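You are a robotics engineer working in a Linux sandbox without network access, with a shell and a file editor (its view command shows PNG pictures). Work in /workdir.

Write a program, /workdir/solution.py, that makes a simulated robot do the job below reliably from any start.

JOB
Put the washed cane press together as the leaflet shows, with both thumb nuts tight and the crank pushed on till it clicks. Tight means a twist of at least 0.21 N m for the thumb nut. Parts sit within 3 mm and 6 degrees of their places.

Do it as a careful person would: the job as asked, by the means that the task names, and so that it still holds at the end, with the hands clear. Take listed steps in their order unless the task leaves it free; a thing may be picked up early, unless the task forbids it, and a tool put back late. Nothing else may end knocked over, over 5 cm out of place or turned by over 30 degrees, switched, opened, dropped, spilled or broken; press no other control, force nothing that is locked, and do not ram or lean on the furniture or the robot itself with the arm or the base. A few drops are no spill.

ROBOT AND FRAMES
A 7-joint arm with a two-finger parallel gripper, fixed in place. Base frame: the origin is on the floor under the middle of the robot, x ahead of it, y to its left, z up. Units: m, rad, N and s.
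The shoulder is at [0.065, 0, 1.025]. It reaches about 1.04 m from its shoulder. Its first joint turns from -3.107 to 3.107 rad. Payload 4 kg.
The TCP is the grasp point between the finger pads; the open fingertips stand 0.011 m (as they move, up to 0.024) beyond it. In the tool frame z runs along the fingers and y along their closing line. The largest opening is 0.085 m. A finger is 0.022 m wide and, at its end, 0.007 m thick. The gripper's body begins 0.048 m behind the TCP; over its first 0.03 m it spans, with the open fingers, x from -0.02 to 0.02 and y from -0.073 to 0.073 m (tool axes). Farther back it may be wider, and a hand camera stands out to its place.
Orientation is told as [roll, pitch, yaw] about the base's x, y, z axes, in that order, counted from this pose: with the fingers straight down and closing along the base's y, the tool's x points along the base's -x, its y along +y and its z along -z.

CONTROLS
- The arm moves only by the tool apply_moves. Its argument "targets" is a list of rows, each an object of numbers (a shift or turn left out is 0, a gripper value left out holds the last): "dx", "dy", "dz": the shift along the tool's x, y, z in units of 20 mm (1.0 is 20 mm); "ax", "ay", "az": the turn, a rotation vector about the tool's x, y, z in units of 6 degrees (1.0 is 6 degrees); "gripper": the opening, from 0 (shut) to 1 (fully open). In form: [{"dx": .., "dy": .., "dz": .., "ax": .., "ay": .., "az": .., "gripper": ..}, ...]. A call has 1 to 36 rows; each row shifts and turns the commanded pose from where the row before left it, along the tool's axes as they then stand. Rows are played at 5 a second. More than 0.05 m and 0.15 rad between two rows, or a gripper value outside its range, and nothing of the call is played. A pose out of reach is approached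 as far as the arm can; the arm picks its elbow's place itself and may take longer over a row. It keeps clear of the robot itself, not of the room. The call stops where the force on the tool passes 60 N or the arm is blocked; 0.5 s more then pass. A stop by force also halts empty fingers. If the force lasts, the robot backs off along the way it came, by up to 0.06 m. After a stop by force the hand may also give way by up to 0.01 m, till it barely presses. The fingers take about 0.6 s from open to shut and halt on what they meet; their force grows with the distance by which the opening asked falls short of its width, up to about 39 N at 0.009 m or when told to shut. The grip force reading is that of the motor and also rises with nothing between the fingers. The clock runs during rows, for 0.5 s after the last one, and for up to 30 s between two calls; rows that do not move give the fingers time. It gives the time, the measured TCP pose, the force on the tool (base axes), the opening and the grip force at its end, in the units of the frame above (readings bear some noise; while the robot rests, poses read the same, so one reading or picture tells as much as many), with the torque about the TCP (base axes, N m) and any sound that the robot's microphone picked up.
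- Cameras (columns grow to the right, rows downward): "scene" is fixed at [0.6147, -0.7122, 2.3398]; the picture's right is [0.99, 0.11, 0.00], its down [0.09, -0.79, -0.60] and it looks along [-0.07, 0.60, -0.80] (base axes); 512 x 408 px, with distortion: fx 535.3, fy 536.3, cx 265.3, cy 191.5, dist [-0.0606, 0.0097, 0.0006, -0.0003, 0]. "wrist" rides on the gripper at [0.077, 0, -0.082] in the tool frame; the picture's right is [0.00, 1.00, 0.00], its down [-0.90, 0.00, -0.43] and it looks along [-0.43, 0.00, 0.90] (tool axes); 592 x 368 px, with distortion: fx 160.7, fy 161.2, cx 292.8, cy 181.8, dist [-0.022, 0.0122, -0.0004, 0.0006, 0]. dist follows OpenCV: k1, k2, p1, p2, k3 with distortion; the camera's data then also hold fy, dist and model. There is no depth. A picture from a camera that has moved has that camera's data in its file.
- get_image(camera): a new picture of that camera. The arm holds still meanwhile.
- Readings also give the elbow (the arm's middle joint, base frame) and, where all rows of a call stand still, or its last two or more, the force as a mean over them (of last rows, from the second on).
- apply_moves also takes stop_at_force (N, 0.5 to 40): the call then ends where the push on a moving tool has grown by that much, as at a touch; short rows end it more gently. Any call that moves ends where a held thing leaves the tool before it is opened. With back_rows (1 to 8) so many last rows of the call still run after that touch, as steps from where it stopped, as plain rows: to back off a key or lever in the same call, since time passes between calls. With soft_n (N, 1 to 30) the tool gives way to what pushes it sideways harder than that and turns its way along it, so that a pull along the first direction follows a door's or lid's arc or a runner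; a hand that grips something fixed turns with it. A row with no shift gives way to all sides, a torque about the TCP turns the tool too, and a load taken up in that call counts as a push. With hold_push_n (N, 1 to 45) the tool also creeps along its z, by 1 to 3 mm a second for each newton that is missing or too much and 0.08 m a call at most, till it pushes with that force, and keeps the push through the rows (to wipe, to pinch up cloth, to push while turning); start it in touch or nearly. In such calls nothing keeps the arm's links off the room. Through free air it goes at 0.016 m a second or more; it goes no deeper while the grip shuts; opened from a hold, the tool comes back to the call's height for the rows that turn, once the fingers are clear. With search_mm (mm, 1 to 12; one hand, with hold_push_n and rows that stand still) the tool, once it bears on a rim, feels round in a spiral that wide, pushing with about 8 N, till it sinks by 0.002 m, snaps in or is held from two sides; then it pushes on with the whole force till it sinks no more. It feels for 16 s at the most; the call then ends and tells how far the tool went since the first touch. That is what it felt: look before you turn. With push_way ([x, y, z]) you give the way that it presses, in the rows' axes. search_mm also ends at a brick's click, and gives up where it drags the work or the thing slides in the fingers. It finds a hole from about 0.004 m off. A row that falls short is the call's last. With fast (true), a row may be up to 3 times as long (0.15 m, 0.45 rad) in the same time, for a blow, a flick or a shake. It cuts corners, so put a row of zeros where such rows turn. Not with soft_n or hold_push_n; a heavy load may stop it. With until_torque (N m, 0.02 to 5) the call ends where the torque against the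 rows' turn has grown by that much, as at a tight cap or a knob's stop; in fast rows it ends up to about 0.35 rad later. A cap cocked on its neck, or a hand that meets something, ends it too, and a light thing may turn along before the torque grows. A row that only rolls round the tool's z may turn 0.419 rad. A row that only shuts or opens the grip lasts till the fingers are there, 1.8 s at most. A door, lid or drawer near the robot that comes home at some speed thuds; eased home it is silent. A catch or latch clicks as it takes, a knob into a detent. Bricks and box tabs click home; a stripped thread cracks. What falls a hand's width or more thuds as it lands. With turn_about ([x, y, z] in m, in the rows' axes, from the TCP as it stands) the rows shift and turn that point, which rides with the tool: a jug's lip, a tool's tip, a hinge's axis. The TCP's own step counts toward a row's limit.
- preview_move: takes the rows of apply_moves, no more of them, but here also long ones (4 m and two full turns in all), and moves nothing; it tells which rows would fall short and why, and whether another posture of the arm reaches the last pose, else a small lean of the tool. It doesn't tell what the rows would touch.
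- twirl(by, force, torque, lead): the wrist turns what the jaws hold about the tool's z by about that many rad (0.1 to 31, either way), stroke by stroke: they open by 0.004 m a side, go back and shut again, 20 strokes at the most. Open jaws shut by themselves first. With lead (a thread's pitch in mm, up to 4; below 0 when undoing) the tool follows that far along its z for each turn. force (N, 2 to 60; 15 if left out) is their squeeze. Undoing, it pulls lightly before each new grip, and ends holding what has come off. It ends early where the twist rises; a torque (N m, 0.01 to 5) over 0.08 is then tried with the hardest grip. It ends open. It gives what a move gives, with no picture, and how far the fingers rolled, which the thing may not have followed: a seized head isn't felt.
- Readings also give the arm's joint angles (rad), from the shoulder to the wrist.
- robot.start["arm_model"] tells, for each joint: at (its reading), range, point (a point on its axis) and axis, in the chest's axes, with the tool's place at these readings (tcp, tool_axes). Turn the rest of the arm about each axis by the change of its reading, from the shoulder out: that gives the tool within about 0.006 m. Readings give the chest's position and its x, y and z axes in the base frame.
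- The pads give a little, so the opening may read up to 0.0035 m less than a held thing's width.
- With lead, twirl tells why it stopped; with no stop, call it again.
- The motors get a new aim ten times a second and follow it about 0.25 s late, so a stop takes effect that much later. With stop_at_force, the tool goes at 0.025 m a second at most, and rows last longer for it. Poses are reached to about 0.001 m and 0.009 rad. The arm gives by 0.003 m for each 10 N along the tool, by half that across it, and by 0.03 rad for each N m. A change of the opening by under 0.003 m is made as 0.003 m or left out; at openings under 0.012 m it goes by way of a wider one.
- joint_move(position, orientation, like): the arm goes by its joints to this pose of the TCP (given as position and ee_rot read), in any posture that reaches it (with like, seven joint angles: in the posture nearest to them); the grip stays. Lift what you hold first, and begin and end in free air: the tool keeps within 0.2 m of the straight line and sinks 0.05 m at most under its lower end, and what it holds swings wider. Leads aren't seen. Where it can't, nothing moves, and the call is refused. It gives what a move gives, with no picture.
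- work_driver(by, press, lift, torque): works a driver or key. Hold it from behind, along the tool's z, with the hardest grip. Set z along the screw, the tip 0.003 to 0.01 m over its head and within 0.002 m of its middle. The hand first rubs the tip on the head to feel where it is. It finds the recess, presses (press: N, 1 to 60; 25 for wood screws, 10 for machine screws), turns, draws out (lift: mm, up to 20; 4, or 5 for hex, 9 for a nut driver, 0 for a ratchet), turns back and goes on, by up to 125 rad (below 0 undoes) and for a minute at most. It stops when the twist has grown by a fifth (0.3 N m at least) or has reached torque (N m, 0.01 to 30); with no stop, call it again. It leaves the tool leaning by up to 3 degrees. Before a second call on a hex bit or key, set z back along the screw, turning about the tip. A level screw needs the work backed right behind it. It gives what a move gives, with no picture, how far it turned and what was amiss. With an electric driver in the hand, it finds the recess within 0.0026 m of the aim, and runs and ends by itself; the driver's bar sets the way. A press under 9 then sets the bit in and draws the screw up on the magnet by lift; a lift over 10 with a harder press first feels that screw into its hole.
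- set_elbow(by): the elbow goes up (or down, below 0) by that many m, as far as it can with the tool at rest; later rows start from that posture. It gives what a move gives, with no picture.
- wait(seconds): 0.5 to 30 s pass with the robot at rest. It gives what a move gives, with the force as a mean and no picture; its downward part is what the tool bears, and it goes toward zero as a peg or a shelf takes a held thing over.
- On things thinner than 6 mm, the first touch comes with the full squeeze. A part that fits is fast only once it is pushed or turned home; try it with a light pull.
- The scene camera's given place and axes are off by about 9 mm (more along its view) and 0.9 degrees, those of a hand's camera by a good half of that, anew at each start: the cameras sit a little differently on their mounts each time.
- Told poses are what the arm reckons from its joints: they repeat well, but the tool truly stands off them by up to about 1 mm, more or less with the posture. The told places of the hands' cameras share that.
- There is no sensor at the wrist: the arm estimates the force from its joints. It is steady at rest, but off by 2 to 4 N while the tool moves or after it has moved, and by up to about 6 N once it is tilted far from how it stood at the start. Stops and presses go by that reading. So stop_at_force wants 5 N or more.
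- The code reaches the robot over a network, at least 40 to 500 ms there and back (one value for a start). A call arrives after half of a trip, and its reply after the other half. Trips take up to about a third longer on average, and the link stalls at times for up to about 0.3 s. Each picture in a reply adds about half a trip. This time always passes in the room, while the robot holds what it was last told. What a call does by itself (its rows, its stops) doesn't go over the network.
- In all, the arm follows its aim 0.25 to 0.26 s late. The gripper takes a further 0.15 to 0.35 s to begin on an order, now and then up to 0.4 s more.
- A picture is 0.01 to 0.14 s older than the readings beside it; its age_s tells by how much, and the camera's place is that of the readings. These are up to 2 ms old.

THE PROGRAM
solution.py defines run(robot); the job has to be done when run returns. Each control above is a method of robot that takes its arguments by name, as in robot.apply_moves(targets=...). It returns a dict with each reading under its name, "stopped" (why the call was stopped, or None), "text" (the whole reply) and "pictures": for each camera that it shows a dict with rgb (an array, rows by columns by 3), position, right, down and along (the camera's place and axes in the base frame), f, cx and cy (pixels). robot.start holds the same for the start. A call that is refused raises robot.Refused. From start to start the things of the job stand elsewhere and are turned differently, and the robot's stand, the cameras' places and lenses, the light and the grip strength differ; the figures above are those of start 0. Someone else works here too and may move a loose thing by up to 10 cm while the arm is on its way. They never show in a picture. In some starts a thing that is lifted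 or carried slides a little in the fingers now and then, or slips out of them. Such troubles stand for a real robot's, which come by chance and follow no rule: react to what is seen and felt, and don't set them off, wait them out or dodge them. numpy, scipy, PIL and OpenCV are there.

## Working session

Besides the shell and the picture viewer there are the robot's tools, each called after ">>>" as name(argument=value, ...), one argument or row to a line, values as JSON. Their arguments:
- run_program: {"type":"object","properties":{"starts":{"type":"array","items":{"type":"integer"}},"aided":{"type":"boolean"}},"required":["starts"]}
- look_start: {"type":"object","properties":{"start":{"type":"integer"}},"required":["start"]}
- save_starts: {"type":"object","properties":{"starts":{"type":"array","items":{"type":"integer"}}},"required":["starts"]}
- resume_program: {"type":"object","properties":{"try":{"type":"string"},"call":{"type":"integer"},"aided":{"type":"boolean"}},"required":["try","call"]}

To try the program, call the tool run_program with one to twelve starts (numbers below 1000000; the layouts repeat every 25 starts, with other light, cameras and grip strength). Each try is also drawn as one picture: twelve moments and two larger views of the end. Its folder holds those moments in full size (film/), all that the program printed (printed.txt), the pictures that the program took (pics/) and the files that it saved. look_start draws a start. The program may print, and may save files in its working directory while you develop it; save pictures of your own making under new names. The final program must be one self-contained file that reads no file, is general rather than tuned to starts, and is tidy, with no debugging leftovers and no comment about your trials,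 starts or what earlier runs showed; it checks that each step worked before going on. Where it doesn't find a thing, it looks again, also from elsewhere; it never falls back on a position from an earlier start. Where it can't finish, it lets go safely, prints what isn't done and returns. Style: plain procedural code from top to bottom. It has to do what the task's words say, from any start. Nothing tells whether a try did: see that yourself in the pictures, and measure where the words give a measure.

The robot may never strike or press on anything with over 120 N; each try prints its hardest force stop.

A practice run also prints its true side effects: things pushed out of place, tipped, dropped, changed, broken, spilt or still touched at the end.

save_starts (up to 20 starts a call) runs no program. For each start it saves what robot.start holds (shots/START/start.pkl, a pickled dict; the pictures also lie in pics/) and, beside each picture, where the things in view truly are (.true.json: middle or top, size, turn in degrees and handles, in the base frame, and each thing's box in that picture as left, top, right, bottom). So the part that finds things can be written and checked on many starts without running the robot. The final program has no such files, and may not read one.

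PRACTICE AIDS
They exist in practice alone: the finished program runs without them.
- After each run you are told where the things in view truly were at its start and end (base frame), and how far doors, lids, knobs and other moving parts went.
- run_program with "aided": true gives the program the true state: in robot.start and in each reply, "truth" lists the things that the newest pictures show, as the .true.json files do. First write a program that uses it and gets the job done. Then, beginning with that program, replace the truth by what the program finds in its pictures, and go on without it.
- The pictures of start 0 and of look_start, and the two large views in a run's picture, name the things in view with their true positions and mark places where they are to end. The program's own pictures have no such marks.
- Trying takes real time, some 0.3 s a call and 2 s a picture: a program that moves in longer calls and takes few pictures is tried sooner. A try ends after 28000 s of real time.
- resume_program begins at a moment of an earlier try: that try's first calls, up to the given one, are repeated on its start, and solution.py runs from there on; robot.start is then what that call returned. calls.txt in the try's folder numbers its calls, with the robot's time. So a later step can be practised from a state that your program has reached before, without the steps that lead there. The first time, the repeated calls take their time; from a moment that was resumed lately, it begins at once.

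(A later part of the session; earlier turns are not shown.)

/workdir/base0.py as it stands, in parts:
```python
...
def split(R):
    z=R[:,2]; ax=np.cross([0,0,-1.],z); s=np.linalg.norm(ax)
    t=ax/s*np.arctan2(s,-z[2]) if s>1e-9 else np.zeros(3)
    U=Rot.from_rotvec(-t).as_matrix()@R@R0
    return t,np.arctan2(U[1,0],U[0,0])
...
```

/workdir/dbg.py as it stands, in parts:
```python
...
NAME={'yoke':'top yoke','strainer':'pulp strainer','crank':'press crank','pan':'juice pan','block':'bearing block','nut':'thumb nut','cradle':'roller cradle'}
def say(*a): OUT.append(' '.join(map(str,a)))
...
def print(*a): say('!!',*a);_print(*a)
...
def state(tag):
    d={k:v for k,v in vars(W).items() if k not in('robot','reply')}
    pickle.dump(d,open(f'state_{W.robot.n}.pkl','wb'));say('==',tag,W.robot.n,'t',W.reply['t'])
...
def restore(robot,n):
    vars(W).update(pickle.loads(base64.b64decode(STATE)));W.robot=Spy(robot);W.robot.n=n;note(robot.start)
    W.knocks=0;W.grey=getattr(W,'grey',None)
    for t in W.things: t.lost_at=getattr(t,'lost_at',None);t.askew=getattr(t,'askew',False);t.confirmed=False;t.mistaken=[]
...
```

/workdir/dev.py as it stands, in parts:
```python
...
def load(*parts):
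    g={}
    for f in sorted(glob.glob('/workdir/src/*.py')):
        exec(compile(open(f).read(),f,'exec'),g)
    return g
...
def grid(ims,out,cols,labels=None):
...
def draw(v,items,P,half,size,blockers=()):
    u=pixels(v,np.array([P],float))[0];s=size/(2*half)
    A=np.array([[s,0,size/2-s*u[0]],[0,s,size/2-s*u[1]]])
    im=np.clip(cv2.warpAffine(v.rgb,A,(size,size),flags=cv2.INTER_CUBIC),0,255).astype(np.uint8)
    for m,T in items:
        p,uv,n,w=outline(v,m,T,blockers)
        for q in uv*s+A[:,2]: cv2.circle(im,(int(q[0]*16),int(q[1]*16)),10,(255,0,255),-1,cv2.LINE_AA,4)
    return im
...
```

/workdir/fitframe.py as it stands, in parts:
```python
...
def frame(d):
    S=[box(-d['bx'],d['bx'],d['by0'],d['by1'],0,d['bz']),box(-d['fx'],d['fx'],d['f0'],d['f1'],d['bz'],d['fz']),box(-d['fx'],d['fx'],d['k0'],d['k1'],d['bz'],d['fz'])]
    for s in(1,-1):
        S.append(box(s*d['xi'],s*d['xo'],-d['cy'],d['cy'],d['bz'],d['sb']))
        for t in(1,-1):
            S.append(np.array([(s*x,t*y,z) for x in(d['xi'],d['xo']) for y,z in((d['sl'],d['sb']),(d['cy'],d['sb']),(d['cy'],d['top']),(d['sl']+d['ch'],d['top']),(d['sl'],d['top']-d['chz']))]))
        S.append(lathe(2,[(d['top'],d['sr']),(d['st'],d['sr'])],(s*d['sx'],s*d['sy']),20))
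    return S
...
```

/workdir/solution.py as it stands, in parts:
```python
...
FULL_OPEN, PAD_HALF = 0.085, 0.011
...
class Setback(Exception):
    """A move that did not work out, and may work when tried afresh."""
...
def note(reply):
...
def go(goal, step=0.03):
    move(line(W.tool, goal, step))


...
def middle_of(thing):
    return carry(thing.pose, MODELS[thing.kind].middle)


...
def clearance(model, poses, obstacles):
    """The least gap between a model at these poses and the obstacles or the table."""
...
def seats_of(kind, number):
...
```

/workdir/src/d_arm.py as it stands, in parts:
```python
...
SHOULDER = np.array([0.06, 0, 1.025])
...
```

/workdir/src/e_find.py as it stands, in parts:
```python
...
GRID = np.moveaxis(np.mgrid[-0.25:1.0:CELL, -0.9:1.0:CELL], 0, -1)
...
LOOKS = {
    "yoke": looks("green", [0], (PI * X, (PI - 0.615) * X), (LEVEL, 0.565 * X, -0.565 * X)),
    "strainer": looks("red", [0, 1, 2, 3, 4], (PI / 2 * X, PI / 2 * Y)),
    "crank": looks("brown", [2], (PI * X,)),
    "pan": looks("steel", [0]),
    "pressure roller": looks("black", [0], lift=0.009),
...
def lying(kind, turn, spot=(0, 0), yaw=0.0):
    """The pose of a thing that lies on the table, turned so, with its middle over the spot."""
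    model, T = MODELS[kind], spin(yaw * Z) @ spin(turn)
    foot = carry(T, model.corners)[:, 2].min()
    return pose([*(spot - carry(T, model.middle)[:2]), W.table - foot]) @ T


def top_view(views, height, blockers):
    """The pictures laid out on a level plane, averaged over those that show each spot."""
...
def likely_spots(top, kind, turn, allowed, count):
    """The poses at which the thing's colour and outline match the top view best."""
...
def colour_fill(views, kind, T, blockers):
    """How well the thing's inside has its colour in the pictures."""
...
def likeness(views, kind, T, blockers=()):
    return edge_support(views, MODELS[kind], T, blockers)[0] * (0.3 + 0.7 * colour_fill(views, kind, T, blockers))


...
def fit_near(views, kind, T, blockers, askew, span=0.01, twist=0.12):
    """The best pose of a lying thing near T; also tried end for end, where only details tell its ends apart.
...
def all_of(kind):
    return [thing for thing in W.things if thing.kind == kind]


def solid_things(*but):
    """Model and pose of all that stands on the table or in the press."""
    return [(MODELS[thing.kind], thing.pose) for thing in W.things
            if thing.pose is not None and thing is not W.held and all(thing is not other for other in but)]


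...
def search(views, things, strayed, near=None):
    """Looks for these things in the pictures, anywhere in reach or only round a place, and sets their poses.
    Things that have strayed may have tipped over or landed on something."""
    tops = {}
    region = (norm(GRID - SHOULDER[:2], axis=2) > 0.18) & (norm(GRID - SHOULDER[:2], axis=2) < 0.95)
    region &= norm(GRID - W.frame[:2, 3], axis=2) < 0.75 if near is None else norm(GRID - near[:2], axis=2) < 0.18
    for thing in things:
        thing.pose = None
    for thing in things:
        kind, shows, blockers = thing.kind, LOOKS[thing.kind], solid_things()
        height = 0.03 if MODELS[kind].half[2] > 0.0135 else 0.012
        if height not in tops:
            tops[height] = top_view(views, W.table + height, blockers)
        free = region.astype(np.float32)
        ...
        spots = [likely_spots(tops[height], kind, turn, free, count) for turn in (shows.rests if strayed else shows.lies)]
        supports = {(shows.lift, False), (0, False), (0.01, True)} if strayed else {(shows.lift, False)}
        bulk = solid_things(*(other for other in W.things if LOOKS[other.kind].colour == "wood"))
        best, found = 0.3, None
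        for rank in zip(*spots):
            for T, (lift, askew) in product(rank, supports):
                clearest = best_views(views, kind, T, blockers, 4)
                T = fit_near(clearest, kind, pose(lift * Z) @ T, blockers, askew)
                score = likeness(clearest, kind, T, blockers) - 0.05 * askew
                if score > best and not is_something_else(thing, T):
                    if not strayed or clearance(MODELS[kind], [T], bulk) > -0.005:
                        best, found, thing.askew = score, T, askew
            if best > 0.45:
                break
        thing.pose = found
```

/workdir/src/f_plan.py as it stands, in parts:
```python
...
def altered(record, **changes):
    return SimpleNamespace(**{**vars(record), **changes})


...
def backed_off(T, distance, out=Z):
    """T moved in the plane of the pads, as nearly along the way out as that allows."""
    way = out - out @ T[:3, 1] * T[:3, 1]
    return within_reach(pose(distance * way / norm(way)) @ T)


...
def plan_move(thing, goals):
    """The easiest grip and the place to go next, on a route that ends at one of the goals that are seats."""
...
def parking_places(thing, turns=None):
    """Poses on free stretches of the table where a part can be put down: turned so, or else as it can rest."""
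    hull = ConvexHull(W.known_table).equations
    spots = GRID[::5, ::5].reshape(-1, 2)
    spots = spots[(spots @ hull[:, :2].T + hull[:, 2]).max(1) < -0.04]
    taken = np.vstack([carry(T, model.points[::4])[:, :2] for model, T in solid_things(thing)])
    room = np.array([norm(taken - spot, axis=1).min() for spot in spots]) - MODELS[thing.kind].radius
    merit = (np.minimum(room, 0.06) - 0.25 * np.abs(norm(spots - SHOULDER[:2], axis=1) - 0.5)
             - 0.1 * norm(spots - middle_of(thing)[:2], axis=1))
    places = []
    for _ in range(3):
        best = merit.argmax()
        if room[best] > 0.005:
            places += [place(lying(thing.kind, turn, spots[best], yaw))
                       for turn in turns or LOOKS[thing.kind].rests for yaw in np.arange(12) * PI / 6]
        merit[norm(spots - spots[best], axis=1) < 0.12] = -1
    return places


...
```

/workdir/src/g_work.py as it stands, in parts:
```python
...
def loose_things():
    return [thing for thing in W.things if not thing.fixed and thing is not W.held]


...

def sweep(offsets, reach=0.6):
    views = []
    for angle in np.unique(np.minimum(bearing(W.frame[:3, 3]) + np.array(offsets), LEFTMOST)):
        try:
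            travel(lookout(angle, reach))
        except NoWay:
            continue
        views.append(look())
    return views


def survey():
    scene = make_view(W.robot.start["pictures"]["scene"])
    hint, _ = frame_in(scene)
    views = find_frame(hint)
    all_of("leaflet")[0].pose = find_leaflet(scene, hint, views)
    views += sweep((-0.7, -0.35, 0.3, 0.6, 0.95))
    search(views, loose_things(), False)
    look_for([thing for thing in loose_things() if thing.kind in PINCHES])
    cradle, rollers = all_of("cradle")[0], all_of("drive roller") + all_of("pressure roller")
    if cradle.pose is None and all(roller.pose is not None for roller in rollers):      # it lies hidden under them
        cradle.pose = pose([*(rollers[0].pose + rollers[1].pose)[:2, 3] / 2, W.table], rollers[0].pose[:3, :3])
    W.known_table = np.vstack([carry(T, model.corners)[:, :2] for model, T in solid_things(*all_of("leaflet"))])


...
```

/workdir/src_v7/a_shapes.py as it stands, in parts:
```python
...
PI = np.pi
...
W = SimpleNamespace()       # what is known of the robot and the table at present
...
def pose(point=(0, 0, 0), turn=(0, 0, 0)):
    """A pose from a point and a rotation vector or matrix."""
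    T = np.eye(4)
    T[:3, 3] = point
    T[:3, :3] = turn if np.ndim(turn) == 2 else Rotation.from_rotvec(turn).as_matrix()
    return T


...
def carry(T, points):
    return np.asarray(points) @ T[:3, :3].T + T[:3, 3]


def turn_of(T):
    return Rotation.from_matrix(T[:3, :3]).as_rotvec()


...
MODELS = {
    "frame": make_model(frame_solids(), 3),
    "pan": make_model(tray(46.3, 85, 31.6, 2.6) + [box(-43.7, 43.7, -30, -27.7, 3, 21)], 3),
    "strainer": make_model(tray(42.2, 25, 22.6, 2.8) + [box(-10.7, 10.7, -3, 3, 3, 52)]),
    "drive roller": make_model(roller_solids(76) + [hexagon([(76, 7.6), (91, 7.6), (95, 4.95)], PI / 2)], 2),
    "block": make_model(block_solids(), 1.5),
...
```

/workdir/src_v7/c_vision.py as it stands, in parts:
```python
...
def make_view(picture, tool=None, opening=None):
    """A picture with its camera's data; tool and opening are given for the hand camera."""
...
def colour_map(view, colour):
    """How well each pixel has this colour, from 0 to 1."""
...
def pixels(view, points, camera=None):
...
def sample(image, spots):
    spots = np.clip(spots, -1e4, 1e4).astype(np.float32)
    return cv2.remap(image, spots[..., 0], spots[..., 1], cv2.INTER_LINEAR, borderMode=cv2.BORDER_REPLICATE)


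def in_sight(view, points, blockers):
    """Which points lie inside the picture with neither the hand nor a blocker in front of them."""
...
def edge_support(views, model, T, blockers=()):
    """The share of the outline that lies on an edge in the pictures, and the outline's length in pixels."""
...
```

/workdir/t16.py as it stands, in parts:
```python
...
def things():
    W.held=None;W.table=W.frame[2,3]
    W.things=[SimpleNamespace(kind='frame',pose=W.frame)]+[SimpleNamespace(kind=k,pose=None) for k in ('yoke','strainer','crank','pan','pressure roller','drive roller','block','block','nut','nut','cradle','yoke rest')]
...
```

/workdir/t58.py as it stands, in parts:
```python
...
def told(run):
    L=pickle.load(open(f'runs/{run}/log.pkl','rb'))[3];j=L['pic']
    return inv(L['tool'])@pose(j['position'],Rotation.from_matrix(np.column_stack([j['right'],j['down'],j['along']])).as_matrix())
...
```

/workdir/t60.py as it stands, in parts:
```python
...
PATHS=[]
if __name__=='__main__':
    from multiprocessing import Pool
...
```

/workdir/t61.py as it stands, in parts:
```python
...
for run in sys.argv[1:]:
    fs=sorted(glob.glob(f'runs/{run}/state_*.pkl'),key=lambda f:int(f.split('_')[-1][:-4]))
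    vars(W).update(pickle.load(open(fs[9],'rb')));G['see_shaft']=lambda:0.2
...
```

>>> run_program(
  starts=[178,179,180,181,182,183,184,185],
)

```text
start 178: the program ran to its end; ended at 1171 s after 513 calls; force stops 0; side effects: none; picture: runs/044_start178/film.png
truly, at the start (base frame, m): juice pan middle [0.283, 0.298, 0.756], turned 79.0 degrees; pulp strainer middle [0.65, 0.504, 0.766], turned -117.0 degrees; drive roller middle [0.713, 0.156, 0.773], turned 118.0 degrees; bearing block middle [0.537, 0.173, 0.758], turned -15.0 degrees; bearing block middle [0.606, 0.077, 0.758], turned -27.0 degrees; pressure roller middle [0.747, 0.245, 0.773], turned 69.0 degrees; top yoke middle [0.377, 0.461, 0.767], turned 56.0 degrees; thumb nut middle [0.168, 0.515, 0.749], turned -51.0 degrees; thumb nut middle [0.08, 0.554, 0.749], turned 35.0 degrees; press crank middle [0.687, -0.048, 0.753], turned 43.0 degrees
truly, at the end (base frame, m): juice pan middle [0.51, 0.298, 0.768], turned -45.0 degrees; pulp strainer middle [0.471, 0.258, 0.782], turned 135.0 degrees; drive roller middle [0.539, 0.309, 0.855], turned -135.0 degrees; bearing block middle [0.57, 0.279, 0.881], turned 135.0 degrees; bearing block middle [0.491, 0.358, 0.881], turned -45.0 degrees; pressure roller middle [0.53, 0.318, 0.908], turned 45.0 degrees; top yoke middle [0.531, 0.318, 0.945], turned -45.0 degrees; thumb nut middle [0.589, 0.299, 0.955], turned -137.0 degrees; thumb nut middle [0.472, 0.337, 0.955], turned -24.0 degrees; press crank middle [0.619, 0.229, 0.814], turned -135.0 degrees; roller cradle middle [0.723, 0.203, 0.749], turned -30.0 degrees; leaflet middle [0.91, 0.351, 0.873], turned -43.0 degrees
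The press is put together.

start 179: the program ran to its end; ended at 2898 s after 1564 calls; force stops 0; side effects: none; picture: runs/044_start179/film.png
truly, at the start (base frame, m): juice pan middle [0.37, 0.22, 0.756], turned -15.0 degrees; pulp strainer middle [0.579, -0.002, 0.766], turned -83.0 degrees; drive roller middle [0.555, -0.368, 0.773], turned 27.0 degrees; bearing block middle [0.682, -0.134, 0.758], turned 146.0 degrees; bearing block middle [0.417, -0.005, 0.758], turned 165.0 degrees; pressure roller middle [0.643, -0.404, 0.773], turned -22.0 degrees; top yoke middle [0.393, -0.115, 0.767], turned 11.0 degrees; thumb nut middle [0.506, 0.254, 0.749], turned -86.0 degrees; thumb nut middle [0.371, 0.073, 0.749], turned 61.0 degrees; press crank middle [0.355, -0.552, 0.753], turned -6.0 degrees; yoke rest middle [0.56, 0.145, 0.752], turned -90.0 degrees
truly, at the end (base frame, m): juice pan middle [0.519, -0.201, 0.768], turned -90.0 degrees; pulp strainer middle [0.463, -0.202, 0.782], turned -89.0 degrees; drive roller middle [0.549, -0.214, 0.855], turned 0.0 degrees; bearing block middle [0.55, -0.144, 0.881], turned 90.0 degrees; bearing block middle [0.55, -0.256, 0.881], turned 90.0 degrees; pressure roller middle [0.55, -0.201, 0.908], turned 0.0 degrees; top yoke middle [0.55, -0.2, 0.945], turned -90.0 degrees; thumb nut middle [0.556, 0.161, 0.755], turned -2.0 degrees; thumb nut middle [0.578, -0.255, 0.955], turned 21.0 degrees; press crank middle [0.355, -0.552, 0.753], turned -6.0 degrees; yoke rest middle [0.562, 0.146, 0.752], turned -88.0 degrees
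Setback: the block left the fingers
Setback: the nut left the fingers
Setback: the nut isn't seen clearly
Setback: the nut isn't seen clearly
Setback: the nut isn't to be seen
Setback: the nut isn't to be seen
Setback: the nut isn't seen clearly
Setback: the fingers did not close on the nut as meant
Setback: the nut isn't to be seen
Not done: nut, crank

start 180: the program ran to its end; ended at 1176 s after 526 calls; force stops 0; side effects: none; picture: runs/044_start180/film.png
truly, at the start (base frame, m): juice pan middle [0.188, 0.344, 0.756], turned -142.0 degrees; pulp strainer middle [0.395, 0.404, 0.766], turned 142.0 degrees; drive roller middle [0.747, 0.074, 0.773], turned 125.0 degrees; bearing block middle [0.5, 0.43, 0.758], turned -10.0 degrees; bearing block middle [0.442, 0.182, 0.758], turned -6.0 degrees; pressure roller middle [0.77, 0.167, 0.773], turned 77.0 degrees; top yoke middle [0.19, 0.577, 0.767], turned -155.0 degrees; thumb nut middle [0.334, 0.184, 0.749], turned 76.0 degrees; thumb nut middle [0.355, 0.262, 0.749], turned 37.0 degrees; press crank middle [0.716, -0.116, 0.753], turned 73.0 degrees
truly, at the end (base frame, m): juice pan middle [0.545, 0.261, 0.768], turned -45.0 degrees; pulp strainer middle [0.506, 0.221, 0.782], turned 135.0 degrees; drive roller middle [0.575, 0.274, 0.855], turned -135.0 degrees; bearing block middle [0.605, 0.245, 0.881], turned -45.0 degrees; bearing block middle [0.527, 0.322, 0.881], turned -45.0 degrees; pressure roller middle [0.565, 0.283, 0.908], turned 45.0 degrees; top yoke middle [0.567, 0.282, 0.945], turned 135.0 degrees; thumb nut middle [0.507, 0.302, 0.955], turned 76.0 degrees; thumb nut middle [0.624, 0.264, 0.955], turned 16.0 degrees; press crank middle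 [0.654, 0.194, 0.814], turned -135.0 degrees; roller cradle middle [0.752, 0.123, 0.749], turned -22.0 degrees; leaflet middle [0.967, 0.283, 0.873], turned -48.0 degrees
The press is put together.

start 181: the program ran to its end; ended at 1259 s after 524 calls; force stops 0; side effects: none; picture: runs/044_start181/film.png
truly, at the start (base frame, m): juice pan middle [0.472, 0.49, 0.756], turned 118.0 degrees; pulp strainer middle [0.663, 0.423, 0.766], turned 9.0 degrees; drive roller middle [0.632, 0.174, 0.773], turned 78.0 degrees; bearing block middle [0.239, 0.303, 0.758], turned -26.0 degrees; bearing block middle [0.363, 0.288, 0.758], turned 61.0 degrees; pressure roller middle [0.716, 0.219, 0.773], turned 29.0 degrees; top yoke middle [0.332, 0.636, 0.766], turned 171.0 degrees; thumb nut middle [0.232, 0.47, 0.749], turned -62.0 degrees; thumb nut middle [0.087, 0.421, 0.749], turned 81.0 degrees; press crank middle [0.677, -0.011, 0.753], turned 35.0 degrees
truly, at the end (base frame, m): juice pan middle [0.509, 0.296, 0.768], turned -45.0 degrees; pulp strainer middle [0.47, 0.256, 0.782], turned -45.0 degrees; drive roller middle [0.539, 0.309, 0.855], turned -135.0 degrees; bearing block middle [0.569, 0.279, 0.881], turned 135.0 degrees; pressure roller middle [0.53, 0.318, 0.908], turned 45.0 degrees; top yoke middle [0.531, 0.319, 0.945], turned 135.0 degrees; thumb nut middle [0.472, 0.337, 0.955], turned -91.0 degrees; thumb nut middle [0.589, 0.299, 0.955], turned -8.0 degrees; press crank middle [0.619, 0.23, 0.814], turned 45.0 degrees; roller cradle middle [0.671, 0.202, 0.749], turned -70.0 degrees; leaflet middle [0.942, 0.293, 0.873], turned -35.0 degrees
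The press is put together.

start 182: the program ran to its end; ended at 1058 s after 483 calls; force stops 0; side effects: none; picture: runs/044_start182/film.png
truly, at the start (base frame, m): juice pan middle [0.378, 0.36, 0.756], turned -28.0 degrees; pulp strainer middle [0.618, 0.476, 0.766], turned 147.0 degrees; drive roller middle [0.676, 0.189, 0.773], turned 120.0 degrees; bearing block middle [0.534, 0.131, 0.758], turned -136.0 degrees; bearing block middle [0.566, 0.088, 0.758], turned 140.0 degrees; pressure roller middle [0.707, 0.279, 0.773], turned 71.0 degrees; top yoke middle [0.483, 0.668, 0.767], turned -42.0 degrees; thumb nut middle [0.245, 0.442, 0.749], turned -17.0 degrees; thumb nut middle [0.189, 0.397, 0.749], turned 15.0 degrees; press crank middle [0.663, -0.019, 0.753], turned 37.0 degrees
truly, at the end (base frame, m): juice pan middle [0.546, 0.333, 0.768], turned -45.0 degrees; pulp strainer middle [0.507, 0.293, 0.782], turned 135.0 degrees; drive roller middle [0.574, 0.344, 0.855], turned -135.0 degrees; bearing block middle [0.605, 0.314, 0.881], turned -45.0 degrees; pressure roller middle [0.566, 0.354, 0.908], turned 45.0 degrees; top yoke middle [0.566, 0.354, 0.945], turned -45.0 degrees; thumb nut middle [0.507, 0.373, 0.955], turned -45.0 degrees; thumb nut middle [0.624, 0.334, 0.955], turned -14.0 degrees; press crank middle [0.655, 0.266, 0.814], turned 45.0 degrees; roller cradle middle [0.685, 0.236, 0.749], turned -28.0 degrees; leaflet middle [0.957, 0.357, 0.873], turned -53.0 degrees
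The press is put together.

start 183: the program ran to its end; ended at 1239 s after 517 calls; force stops 0; side effects: none; picture: runs/044_start183/film.png
truly, at the start (base frame, m): juice pan middle [0.372, 0.398, 0.756], turned 137.0 degrees; pulp strainer middle [0.605, 0.57, 0.766], turned -61.0 degrees; drive roller middle [0.684, 0.134, 0.773], turned 89.0 degrees; bearing block middle [0.574, -0.075, 0.758], turned 161.0 degrees; bearing block middle [0.295, 0.476, 0.758], turned 7.0 degrees; pressure roller middle [0.758, 0.194, 0.773], turned 40.0 degrees; top yoke middle [0.37, 0.702, 0.77], turned -76.0 degrees; thumb nut middle [0.381, 0.237, 0.749], turned -127.0 degrees; thumb nut middle [0.246, 0.337, 0.749], turned -61.0 degrees; press crank middle [0.73, -0.05, 0.753], turned 47.0 degrees
truly, at the end (base frame, m): juice pan middle [0.51, 0.297, 0.768], turned -45.0 degrees; pulp strainer middle [0.472, 0.257, 0.782], turned -45.0 degrees; drive roller middle [0.54, 0.309, 0.855], turned -135.0 degrees; bearing block middle [0.491, 0.357, 0.881], turned 135.0 degrees; bearing block middle [0.569, 0.28, 0.881], turned -45.0 degrees; pressure roller middle [0.53, 0.318, 0.908], turned 45.0 degrees; top yoke middle [0.53, 0.318, 0.945], turned 135.0 degrees; thumb nut middle [0.472, 0.337, 0.955], turned -129.0 degrees; thumb nut middle [0.589, 0.299, 0.955], turned -111.0 degrees; press crank middle [0.619, 0.229, 0.814], turned -135.0 degrees; roller cradle middle [0.716, 0.169, 0.749], turned -59.0 degrees; leaflet middle [0.915, 0.346, 0.873], turned -52.0 degrees
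The press is put together.

start 184: the program ran to its end; ended at 1282 s after 522 calls; force stops 0; side effects: none; picture: runs/044_start184/film.png
truly, at the start (base frame, m): juice pan middle [0.329, 0.416, 0.756], turned 116.0 degrees; pulp strainer middle [0.637, 0.454, 0.766], turned -43.0 degrees; drive roller middle [0.608, 0.224, 0.773], turned 109.0 degrees; bearing block middle [0.207, 0.465, 0.758], turned -160.0 degrees; bearing block middle [0.42, 0.109, 0.758], turned 115.0 degrees; pressure roller middle [0.656, 0.306, 0.773], turned 60.0 degrees; top yoke middle [0.119, 0.711, 0.767], turned 130.0 degrees; thumb nut middle [0.32, 0.17, 0.749], turned 73.0 degrees; thumb nut middle [0.516, 0.556, 0.749], turned -157.0 degrees; press crank middle [0.724, 0.053, 0.753], turned 50.0 degrees
truly, at the end (base frame, m): juice pan middle [0.475, 0.332, 0.768], turned -45.0 degrees; pulp strainer middle [0.436, 0.291, 0.782], turned -45.0 degrees; drive roller middle [0.505, 0.344, 0.855], turned -135.0 degrees; bearing block middle [0.534, 0.315, 0.881], turned 135.0 degrees; pressure roller middle [0.494, 0.354, 0.908], turned 45.0 degrees; top yoke middle [0.496, 0.353, 0.945], turned -45.0 degrees; thumb nut middle [0.436, 0.373, 0.955], turned 64.0 degrees; thumb nut middle [0.554, 0.334, 0.955], turned 176.0 degrees; press crank middle [0.583, 0.264, 0.814], turned -135.0 degrees; roller cradle middle [0.626, 0.268, 0.749], turned -39.0 degrees; leaflet middle [0.932, 0.339, 0.873], turned -41.0 degrees
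The press is put together.

start 185: the program ran to its end; ended at 1250 s after 525 calls; force stops 0; side effects: none; picture: runs/044_start185/film.png
truly, at the start (base frame, m): juice pan middle [0.485, 0.486, 0.756], turned 89.0 degrees; pulp strainer middle [0.253, 0.367, 0.766], turned -165.0 degrees; drive roller middle [0.644, 0.181, 0.773], turned 116.0 degrees; bearing block middle [0.433, 0.168, 0.758], turned -56.0 degrees; bearing block middle [0.296, 0.267, 0.758], turned 2.0 degrees; pressure roller middle [0.681, 0.268, 0.773], turned 68.0 degrees; top yoke middle [0.219, 0.548, 0.766], turned 73.0 degrees; thumb nut middle [0.421, 0.649, 0.749], turned -163.0 degrees; thumb nut middle [0.119, 0.408, 0.749], turned 172.0 degrees; press crank middle [0.737, -0.038, 0.753], turned 8.0 degrees
truly, at the end (base frame, m): juice pan middle [0.509, 0.295, 0.768], turned -45.0 degrees; pulp strainer middle [0.471, 0.255, 0.782], turned 135.0 degrees; drive roller middle [0.54, 0.31, 0.855], turned -135.0 degrees; bearing block middle [0.569, 0.28, 0.881], turned -45.0 degrees; pressure roller middle [0.53, 0.318, 0.908], turned 45.0 degrees; top yoke middle [0.531, 0.319, 0.945], turned -45.0 degrees; thumb nut middle [0.589, 0.299, 0.955], turned 144.0 degrees; thumb nut middle [0.472, 0.337, 0.955], turned 111.0 degrees; press crank middle [0.618, 0.229, 0.814], turned -135.0 degrees; roller cradle middle [0.656, 0.227, 0.749], turned -31.0 degrees; leaflet middle [0.863, 0.405, 0.873], turned -42.0 degrees
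The press is put together.
```

```bash
cd /workdir; python rep.py 044 | grep -v "^  crank\[" | cut -c1-190 | head -120
```

```text
## 044_start178
== pan 33 t 84.0
  bring #48..50 10.6s off 1.6 mm 0.3 deg dq 0.74
== strainer 70 t 177.4
  bring #87..88 8.0s off 2.1 mm 0.4 deg dq 0.59
== drive roller 105 t 230.4
  #136 apply_moves {'stop_at_force': 9} stopped in row 8: the force on the tool changed by as much as was aske [2.1, 0.8, -5.9] {}
  #137 apply_moves {'hold_push_n': 8, 'search_mm': 4}  [-1.5, -2.1, 4.3] {'the tool went since the first touch': [0.0001, 0.0009, -0.0005]}
== block 144 t 303.1
  bring #160..162 10.8s off 0.4 mm 0.4 deg dq 0.47
== yoke 254 t 462.6
  bring #273..274 8.0s off 1.1 mm 0.6 deg dq 0.47
== nut 292 t 516.0
  bring #310..311 7.6s off 2.2 mm 0.3 deg dq 0.34
== crank 455 t 1083.8
!! The press is put together.
== end 513 t 1171.1
## 044_start179
== pan 33 t 82.2
  bring #49..50 7.9s off 1.4 mm 0.1 deg dq 0.46
== strainer 71 t 172.1
  #95 apply_moves {'stop_at_force': 9} stopped in row 5: the force on the tool changed by as much as was aske [0.2, 0.0, 0.6] {}
  #96 apply_moves {'hold_push_n': 8, 'search_mm': 4} stopped in row 3: it sank and bears again, or is held from two sides;  [0.7, 0.3, -0.1] {'the tool went since the first touch': [-0.0027,
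== block 141 t 269.7
  bring #159..160 8.0s off 1.8 mm 0.3 deg dq 0.34
  seated[38] False 0.76 [0.4, -5.1, 6.7][-0.1, -0.4, 1.0] -
== block 190 t 352.9
  #210 apply_moves {} stopped in row 12: the held thing left the tool; the commanded pose is [0.9, 0.8, -0.4] {}
!! lost at [-188.   -1.   83.]
!! Setback: the block left the fingers
  found at [([-319.0, 79.0, 14.0], 90)]
  search [45 46] True [block 0.57]
  plan block None
  plan block ([0.0, 0.0, 18.0], [1.0, 0.0, 0.0], 'lean 36/54', False, '[-219.8, 19.8, -0.0][0.0, 0.0, -149.9]')
  bring #236..239 12.3s off 0.6 mm 0.4 deg dq 3.08
  held[50] #241 0.74 WIDE [-0.0, -0.0, 3.4] [-0.1, -1.5, 0.0] open 23.2 -
  found at [([-256.0, -62.0, 18.0], 0)]
  search [55 56] True [block 0.53]
  close_in[53..56] False -
== nut 459 t 923.6
  #477 apply_moves {} stopped in row 9: the held thing left the tool; the commanded pose is  [-0.8, -0.3, -0.5] {}
!! lost at [-264.    1.   74.]
!! Setback: the nut left the fingers
  found at [None]
  search [88 89] True [nut 0.3]
  found at [None]
  search [90 91 92 93 94 95 96] False [nut 0.3]
  found at [([-21.0, -291.0, 15.0], 90)]
  search [97 98 99 100 101 102 103] False [nut 0.31]
  plan nut None
  plan nut ([0.0, 0.0, 11.0], [1.0, 0.0, 0.0], 'lean 12/12', False, '[52.5, -195.3, 15.4][80.9, 46.8, 46.8]')
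  found at [([-3.0, -297.0, 15.0], 90)]
  search [105 106] True [nut 0.33]
  close_in[104..106] False -
  found at [([-44.0, -340.0, 15.0], 90)]
  search [108 109] True [nut 0.31]
  close_in[107..109] False -
  found at [([20.0, -393.0, 15.0], 90)]
  search [111 112] True [nut 0.31]
  close_in[110..112] False -
  found at [([35.0, -486.0, 15.0], 90)]
  search [114 115] True [nut 0.32]
  close_in[113..115] False -
  found at [([-42.0, -620.0, 15.0], 90)]
  search [117 118] True [nut 0.53]
  close_in[116..118] False -
!! Setback: the nut isn't seen clearly
  found at [([-114.0, -685.0, 15.0], 90)]
  search [120 121] True [nut 0.34]
  close_in[119..121] False -
  found at [None]
  search [123 124] True [nut 0.3]
  found at [None]
  search [125 126 127 128 129 130 131] False [nut 0.3]
  found at [([-16.0, -292.0, 15.0], 90)]
  search [132 133 134 135 136 137 138] False [nut 0.33]
  close_in[122..138] False -
  found at [([10.0, -386.0, 26.0], 90)]
  search [140 141] True [nut* 0.37]
  close_in[139..141] False -
  found at [([30.0, -478.0, 26.0], 91)]
  search [143 144] True [nut* 0.37]
  close_in[142..144] False -
  found at [([-42.0, -619.0, 15.0], 90)]
  search [146 147] True [nut 0.54]
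  close_in[145..147] False -
!! Setback: the nut isn't seen clearly
  found at [None]
  search [149 150] True [nut 0.3]
  found at [None]
  search [151 152 153 154 155 156 157] False [nut 0.3]
  found at [([-16.0, -291.0, 15.0], 90)]
  search [158 159 160 161 162 163 164] False [nut 0.32]
  close_in[148..164] False -
  plan nut None
  plan nut ([0.0, 0.0, 11.0], [1.0, 0.0, 0.0], 'lean 12/12', False, '[52.5, -195.3, 15.4][80.9, 46.8, 46.8]')
  found at [None]
  search [166 167] True [nut 0.3]
  found at [None]
  search [168 169 170 171 172 173 174] False [nut 0.3]
  found at [([-29.0, -297.0, 9.0], 0)]
  search [175 176 177 178 179 180 181] False [nut 0.32]
  close_in[165..181] False -
  found at [None]
  search [183 184] True [nut 0.3]
  found at [None]
  search [185 186 187 188 189 190 191] False [nut 0.3]
  found at [None]
  search [192 193 194 195 196 197 198] False [nut 0.3]
  close_in[182..198] False -
  found at [None]
  search [199 200] True [nut 0.3]
  found at [None]
  search [201 202 203 204 205 206 207] False [nut 0.3]
  found at [None]
  search [208 209 210 211 212 213 214] False [nut 0.3]
!! Setback: the nut isn't to be seen
  found at [None]
  search [215 216] True [nut 0.3]
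  found at [None]
```

```bash
cd /workdir && python - <<'E'
from dev import *
L=pickle.load(open('runs/044_start179/log.pkl','rb'))
ks=(88,89,94,95)
grid([L[k]['pic']['rgb'] for k in ks],'v/g1.png',2,ks)
E
python rep.py 044 | grep -v "^  crank\[" | grep -v "^  bring" | awk '/start180/{p=1} p' | cut -c1-190 | head -70
```

```text
## 044_start180
  search [1 2 3 4 5 6 7 8 9 10] False [yoke 0.6 strain 0.61 crank 0.71 pan 0.57 pressu 0.56 drive  0.55 block 0.49 block 0.37 nut 0.74 nut 0.78 cradle 0.65 yoke r 0.67]
== pan 33 t 83.8
  found at [([-246.0, -213.0, 16.0], 0)]
  search [13 14] True [pan 0.57]
  close_in[11..14] False -
== yoke 269 t 477.2
== crank 469 t 1086.2
!! The press is put together.
== end 526 t 1175.5
## 044_start181
  search [1 2 3 4 5 6 7 8 9 10] False [yoke 0.54 strain 0.51 crank 0.58 pan 0.45 pressu 0.49 drive  0.41 block 0.49 block 0.51 nut 0.65 nut 0.68 cradle 0.58 yoke r 0.62]
== pan 33 t 85.5
== block 183 t 368.0
  found at [([-139.0, -146.0, 19.0], 0)]
  search [41 42] True [block 0.51]
  close_in[39..42] False -
== pressure roller 238 t 467.1
  held[55] #272 0.37 moved [-0.0, 0.2, -0.0] [0.0, -0.3, -0.1] open 47.5 -
== yoke 276 t 526.2
== nut 312 t 589.5
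== nut 394 t 883.1
  held[76] #428 0.40 moved [-0.0, 0.1, -0.1] [-0.0, 0.1, 0.0] open 30.5 -
== crank 480 t 1177.5
!! The press is put together.
== end 524 t 1259.3
## 044_start182
== crank 443 t 1000.2
!! The press is put together.
== end 483 t 1058.5
## 044_start183
== pan 34 t 90.7
== strainer 71 t 191.4
== block 146 t 310.9
  held[37] #181 0.40 moved [-0.0, 0.1, -0.1] [0.0, 0.0, 0.0] open 22.8 -
== yoke 256 t 489.9
== crank 459 t 1140.2
!! The press is put together.
== end 517 t 1239.0
## 044_start184
== pan 33 t 87.6
== strainer 70 t 188.2
  found at [([-11.0, 135.0, 26.0], 0)]
  search [20 21] True [strain 0.6]
  close_in[18..21] False -
== yoke 269 t 528.5
== nut 389 t 891.6
  held[76] #417 0.40 moved [0.0, 0.0, 0.1] [-0.0, 0.1, -0.0] open 31.6 -
== crank 469 t 1187.4
!! The press is put together.
== end 522 t 1281.4
## 044_start185
== pan 34 t 88.8
== block 150 t 303.1
  held[37] #183 0.33 moved [-0.0, -0.0, -0.1] [0.0, 0.0, 0.0] open 22.9 -
== block 187 t 367.5
  held[44] #222 0.40 moved [-0.0, -0.1, -0.1] [-0.0, -0.0, 0.1] open 22.9 -
== yoke 262 t 484.8
== crank 467 t 1143.4
!! The press is put together.
== end 525 t 1249.7
```

View /workdir/v/g1.png

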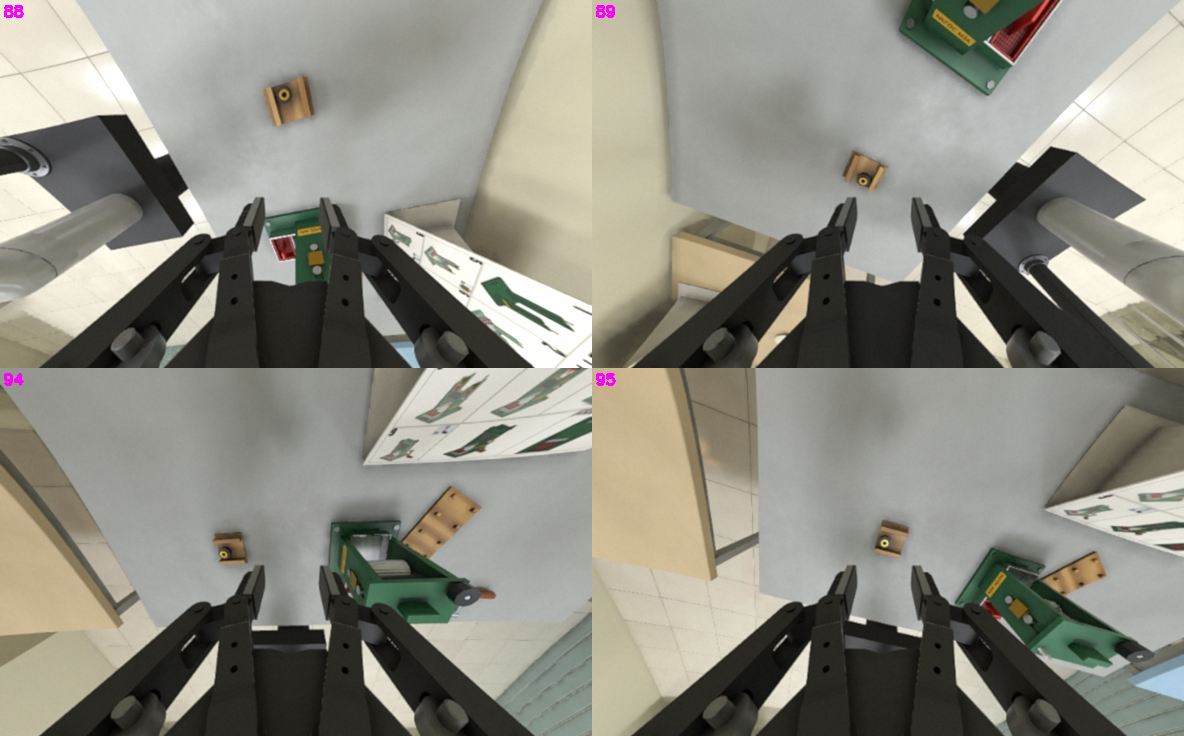

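```bash
cd /workdir && cat > t63.py <<'E'
from dev import *
import dev
G=dev._g
def setup(run,k):
    L=pickle.load(open(f'runs/{run}/log.pkl','rb'))
    fs=sorted(glob.glob(f'runs/{run}/state_*.pkl'),key=lambda f:int(f.split('_')[-1][:-4]))
    f=[f for f in fs if int(f.split('_')[-1][:-4])<=L[k]['n']][-1]
    vars(W).update(pickle.load(open(f,'rb')));W.held=None
    for t in W.things: t.mistaken=[]
    if len(L[k]['things'])==len(W.things):
        for t,(kind,T) in zip(W.things,L[k]['things']): t.pose=T
    return lambda *ks:[make_view(L[j]['pic'],L[j]['tool'],L[j]['opening']) for j in ks]
if __name__=='__main__':
    V=setup('044_start179',88);views=V(88,89)
    nut=[t for t in all_of('nut') if t.pose is None][0]
    b=solid_things();true=np.array([.556,.161,.755])
    top=top_view(views,W.table+.012,b)
    region=(norm(GRID-true[:2],axis=2)<.18).astype(np.float32)
    for turn in LOOKS['nut'].rests:
        print(turn,[((carry(T,MODELS['nut'].middle)-true)*1e3).round()[:2].tolist() for T in likely_spots(top,'nut',turn,region,4)])
    for lift,askew in((0,False),(.006,False),(.01,True)):
      for vs in (views,V(94,95)):
        T=fit_near(vs,'nut',pose(lift*Z)@lying('nut',PI*X,true[:2]),b,askew)
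        print(lift,((carry(T,MODELS['nut'].middle)-true)*1e3).round(1),edge_support(vs,MODELS['nut'],T,b),colour_fill(vs,'nut',T,b))
    T=fit_near(views,'nut',pose(.01*Z)@lying('nut',PI*X,true[:2]),b,True)
    ims=[]
    for v in views:
        ims+=[draw(v,[],true,24,290),draw(v,[(MODELS['nut'],T)],true,24,290,b),draw(altered(v,rgb=np.dstack([255*colour_map(v,c) for c in('black','brass','wood')])),[],true,24,290)]
    grid(ims,'v/g1.png',3)
E
python t63.py
```

```text
[0. 0. 0.] [[6.0, -1.0], [14.0, -41.0], [6.0, -21.0], [66.0, -17.0]]
[3.14159265 0.         0.        ] [[6.0, -1.0], [14.0, -41.0], [6.0, -21.0], [66.0, -17.0]]
[1.57079633 0.         0.        ] [[6.0, -1.0], [14.0, -41.0], [66.0, -17.0], [6.0, -21.0]]
0 [-0.2  0.7 -5.8] (np.float64(0.637497113495249), np.float64(152.9693360962293)) 0.18265971646954615
0 [-0.6  3.7 -5.9] (np.float64(0.5678868306137012), np.float64(123.15496293421748)) 0.4039711028337479
0.006 [-0.3  0.   0.1] (np.float64(0.7022974056560304), np.float64(193.02999555321125)) 0.2179557506279606
0.006 [1.4 0.2 0.2] (np.float64(0.5967945632187122), np.float64(163.49458532415025)) 0.40170976612716913
0.01 [-0.2 -0.1  1. ] (np.float64(0.691880463029595), np.float64(191.19555181324046)) 0.2060490608525773
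0.01 [ 2.3 -0.4  2.1] (np.float64(0.589166676484506), np.float64(164.26883570943005)) 0.3752677874401846
```

View /workdir/v/g1.png

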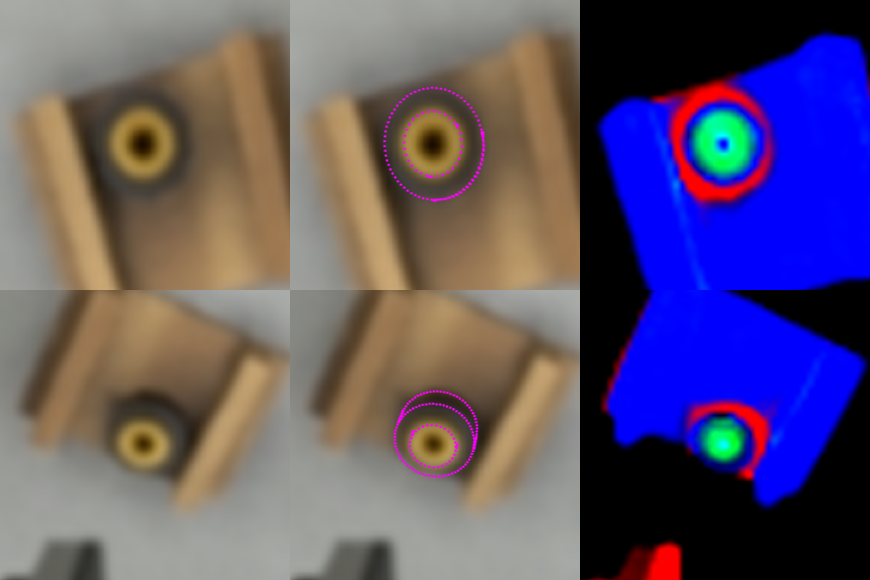

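```bash
cd /workdir && python - <<'E'
def sub(f,a,b,n=1):
    t=open(f).read();assert t.count(a)==n,(f,a,t.count(a));open(f,'w').write(t.replace(a,b))
E_='src/e_find.py';G='src/g_work.py'
sub(E_,"""                score = likeness(clearest, kind, T, blockers) - 0.05 * askew
""","""                by_outline = edge_support(clearest, MODELS[kind], T, blockers)[0] - 0.27 if strayed else 0
                score = max(likeness(clearest, kind, T, blockers), by_outline) - 0.04 * askew
""")
sub(E_,"""    region = (norm(GRID - SHOULDER[:2], axis=2) > 0.18) & (norm(GRID - SHOULDER[:2], axis=2) < 0.95)
""","""    region = (norm(GRID - SHOULDER[:2], axis=2) < 0.95) & ((GRID - W.frame[:2, 3]) @ W.frame[:2, 1] > W.front + 0.005)
""")
sub(G,"""def sweep(offsets""",'''def find_front_edge(views):
    """Where the table ends in front of the press, along the frame's y."""
    xs, ys = np.arange(-0.4, 0.4, 0.01), np.arange(-0.5, -0.14, 0.004)
    points = carry(W.frame, [(x, y, 0) for y in ys for x in xs])
    steps = 0
    for view in views:
        shown = in_sight(view, points, solid_things()).reshape(len(ys), -1)
        colours = sample(view.balanced, pixels(view, points).reshape(len(ys), -1, 2))
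        steps += (np.minimum(norm(colours[2:] - colours[:-2], axis=2), 0.15) * (shown[2:] & shown[:-2])).sum(1)
    return ys[1 + steps.argmax()]


def sweep(offsets''')
sub(G,"""    search(views, loose_things(), False)
""","""    W.front = find_front_edge(views)
    search(views, loose_things(), False)
""")
E
cat > t64.py <<'E'
from t63 import *
for run in [r.split('/')[1] for a in sys.argv[1:] for r in sorted(glob.glob(f'runs/{a}*'))]:
    L=pickle.load(open(f'runs/{run}/log.pkl','rb'))
    fs=sorted(glob.glob(f'runs/{run}/state_*.pkl'),key=lambda f:int(f.split('_')[-1][:-4]))
    n=int(fs[0].split('_')[-1][:-4]);vars(W).update(pickle.load(open(fs[0],'rb')))
    low=carry(inv(W.frame),np.c_[W.known_table,W.known_table[:,0]*0+W.table])[:,1].min()
    for t in W.things[2:]: t.pose=None
    views=[make_view(l['pic'],l['tool'],l['opening']) for l in L[1:11] if l['n']<=n]
    f=find_front_edge(views)
    print(run[-3:],'%.3f'%f,'base %.3f'%(W.frame[:2,3]@W.frame[:2,1]+f),'things %.3f'%low,'yaw %.0f'%np.degrees(turn_of(W.frame)[2]),end=' | ')
E
python t64.py 038 040 044 037
```

```text
137 -0.288 base 0.312 things -0.242 yaw -45 | 138 -0.288 base 0.312 things -0.267 yaw -45 | 139 -0.288 base 0.312 things -0.246 yaw -45 | 140 -0.288 base 0.312 things -0.241 yaw -45 | 141 -0.288 base 0.312 things -0.238 yaw -45 | 142 -0.288 base 0.262 things -0.254 yaw -90 | 143 -0.288 base 0.262 things -0.266 yaw -90 | 144 -0.288 base 0.313 things -0.228 yaw -45 | 145 -0.288 base 0.262 things -0.235 yaw -90 | 146 -0.288 base 0.263 things -0.203 yaw -90 | 147 -0.288 base 0.312 things -0.291 yaw -45 | 148 -0.288 base 0.212 things -0.266 yaw -90 | 154 -0.288 base 0.263 things -0.246 yaw -90 | 155 -0.288 base 0.312 things -0.279 yaw -45 | 156 -0.288 base 0.312 things -0.257 yaw -45 | 157 -0.288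 base 0.362 things -0.250 yaw -45 | 158 -0.288 base 0.313 things -0.264 yaw -45 | 159 -0.288 base 0.312 things -0.269 yaw -45 | 160 -0.288 base 0.312 things -0.244 yaw -45 | 161 -0.288 base 0.312 things -0.274 yaw -45 | 162 -0.288 base 0.313 things -0.242 yaw -45 | 163 -0.288 base 0.312 things -0.266 yaw -45 | 164 -0.288 base 0.312 things -0.246 yaw -45 | 165 -0.288 base 0.312 things -0.241 yaw -45 | 178 -0.288 base 0.313 things -0.274 yaw -45 | 179 -0.288 base 0.262 things -0.247 yaw -90 | 180 -0.288 base 0.313 things -0.282 yaw -45 | 181 -0.288 base 0.313 things -0.255 yaw -45 | 182 -0.288 base 0.363 things -0.251 yaw -45 | 183 -0.288 base 0.312 things -0.263 yaw -45 | 184 -0.288 base 0.313 things -0.268 yaw -45 | 185 -0.288 base 0.312 things -0.244 yaw -45 | 130 -0.288 base 0.312 things -0.280 yaw -45 | 131 -0.288 base 0.312 things -0.256 yaw -45 | 132 -0.288 base 0.361 things -0.251 yaw -45 | 133 -0.288 base 0.313 things -0.264 yaw -45 | 134 -0.288 base 0.312 things -0.269 yaw -45 | 135 -0.288 base 0.312 things -0.243 yaw -45 | 136 -0.288 base 0.312 things -0.276 yaw -45 | 
```

```bash
cd /workdir && python - <<'E'
def sub(f,a,b,n=1):
    t=open(f).read();assert t.count(a)==n,(f,a,t.count(a));open(f,'w').write(t.replace(a,b))
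sub('src/f_plan.py',"""    spots = spots[(spots @ hull[:, :2].T + hull[:, 2]).max(1) < -0.04]
""","""    spots = spots[(spots @ hull[:, :2].T + hull[:, 2]).max(1) < -0.04]
    spots = spots[(spots - W.frame[:2, 3]) @ W.frame[:2, 1] > W.front + 0.08]
""")
sub('dbg.py',"W.knocks=0;","W.knocks=0;W.front=getattr(W,'front',-.288);")
sub('t63.py',"W.held=None\n","W.held=None;W.front=-.288\n")
sub('t60.py',"        for t in W.things: t.mistaken=[]\n","        for t in W.things: t.mistaken=[]\n        W.front=-.288\n")
E
cat > ex18.py <<'E'
RNG=np.random.default_rng(int(abs(hash(str(0)))%1000)+7);DROPS={};IN_BRING=[False]
_bring=bring
def bring(goal):
    IN_BRING[0]=True
    try: _bring(goal)
    finally: IN_BRING[0]=False
_move=move
def move(poses):
    kind=W.held.kind if W.held else None
    rng=np.random.default_rng(W.robot.n*1000+int(W.tool[0,3]*1e4))
    if IN_BRING[0] and kind in QUOTA and DROPS.get(kind,0)<QUOTA[kind] and len(poses)>12:
        DROPS[kind]=DROPS.get(kind,0)+1
        k=int(rng.integers(2,min(len(poses)-5,22)));rows=[]
        for i,(A,B) in enumerate(zip([W.tool]+poses,poses[:k+5])):
            s=inv(A)@B;r=dict(zip(("dx","dy","dz","ax","ay","az"),map(float,[*s[:3,3]/.02,*turn_of(s)/np.radians(6)])))
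            if i==k: r['gripper']=(W.grip.width+.008)/FULL_OPEN
            rows.append(r)
        h,W.held=W.held,None;h.pose=None
        note(W.robot.apply_moves(targets=rows));h.lost_at=carry(W.tool@W.in_hand,MODELS[kind].middle);W.robot.wait(seconds=2)
        r=W.robot.get_image(camera='scene');at=carry(inv(W.frame)@poses[k+1]@W.in_hand,MODELS[kind].middle)
        say('!! DROP',kind,'row',k,'at',(at*1e3).round(),'->',[((carry(inv(W.frame),t['centre'])*1e3).round().tolist(),t['tilt']) for t in r['truth'] if t['name']==NAME.get(kind,kind)])
        state('drop');raise Setback('dropped on purpose')
    _move(poses)
def tighten(nut):
    go(backed_off(W.tool,.035),.01);nut.fixed=True;raise Done()
class Done(Exception): pass
_do=do_step
def do_step(kind,n):
    DROPS.clear()
    try: ok=_do(kind,n)
    except Done: ok=True
    if not ok: say('!! STEP FAILED',kind)
    return ok or kind=='nut'
QUOTA={'pan':1,'strainer':2,'block':2,'yoke':2,'nut':3,'crank':2}
E
python - <<'E'
import sys;sys.path.insert(0,'/workdir')
import os;os.chdir('/workdir')
from t63 import *
V=setup('044_start179',88);nut=[t for t in all_of('nut') if t.pose is None][0]
search(V(88,89),[nut],True,np.array([.55,.06,.8]));print(middle_of(nut),nut.askew,turn_of(nut.pose))
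seats=seats_of('nut',1);p=plan_move(nut,seats) or plan_move(nut,seats+parking_places(nut));print(p and (p[0].point,p[1].seat))
for ks in ((90,91,92,93,94,95,96),(97,98,99,100,101,102,103)):
    search(V(*ks),[nut],True);print(nut.pose is not None and middle_of(nut))
E
python build.py dbg.py ex18.py && python -c "import ast;ast.parse(open('/workdir/solution.py').read());print('ok')"
```

```text
[0.55577866 0.16088534 0.75605564] True [-3.12954955e+00  4.80480675e-20 -7.85697388e-04]
(array([0.   , 0.   , 0.008]), False)
[0.55580225 0.16499166 0.74920923]
[0.55572884 0.16042082 0.75517182]
ok
```

```bash
cd /workdir && python - <<'E'
def sub(f,a,b,n=1):
    t=open(f).read();assert t.count(a)==n,(f,a,t.count(a));open(f,'w').write(t.replace(a,b))
sub('src/e_find.py',"""                        best, found, thing.askew = score, T, askew
""","""                        best, found = score, T
                        thing.askew = askew or (strayed and clearance(MODELS[kind], [T], blockers) < 0)
""")
E
python build.py dbg.py ex18.py && python -c "import ast;ast.parse(open('/workdir/solution.py').read());print('ok')"
```

```text
ok
```

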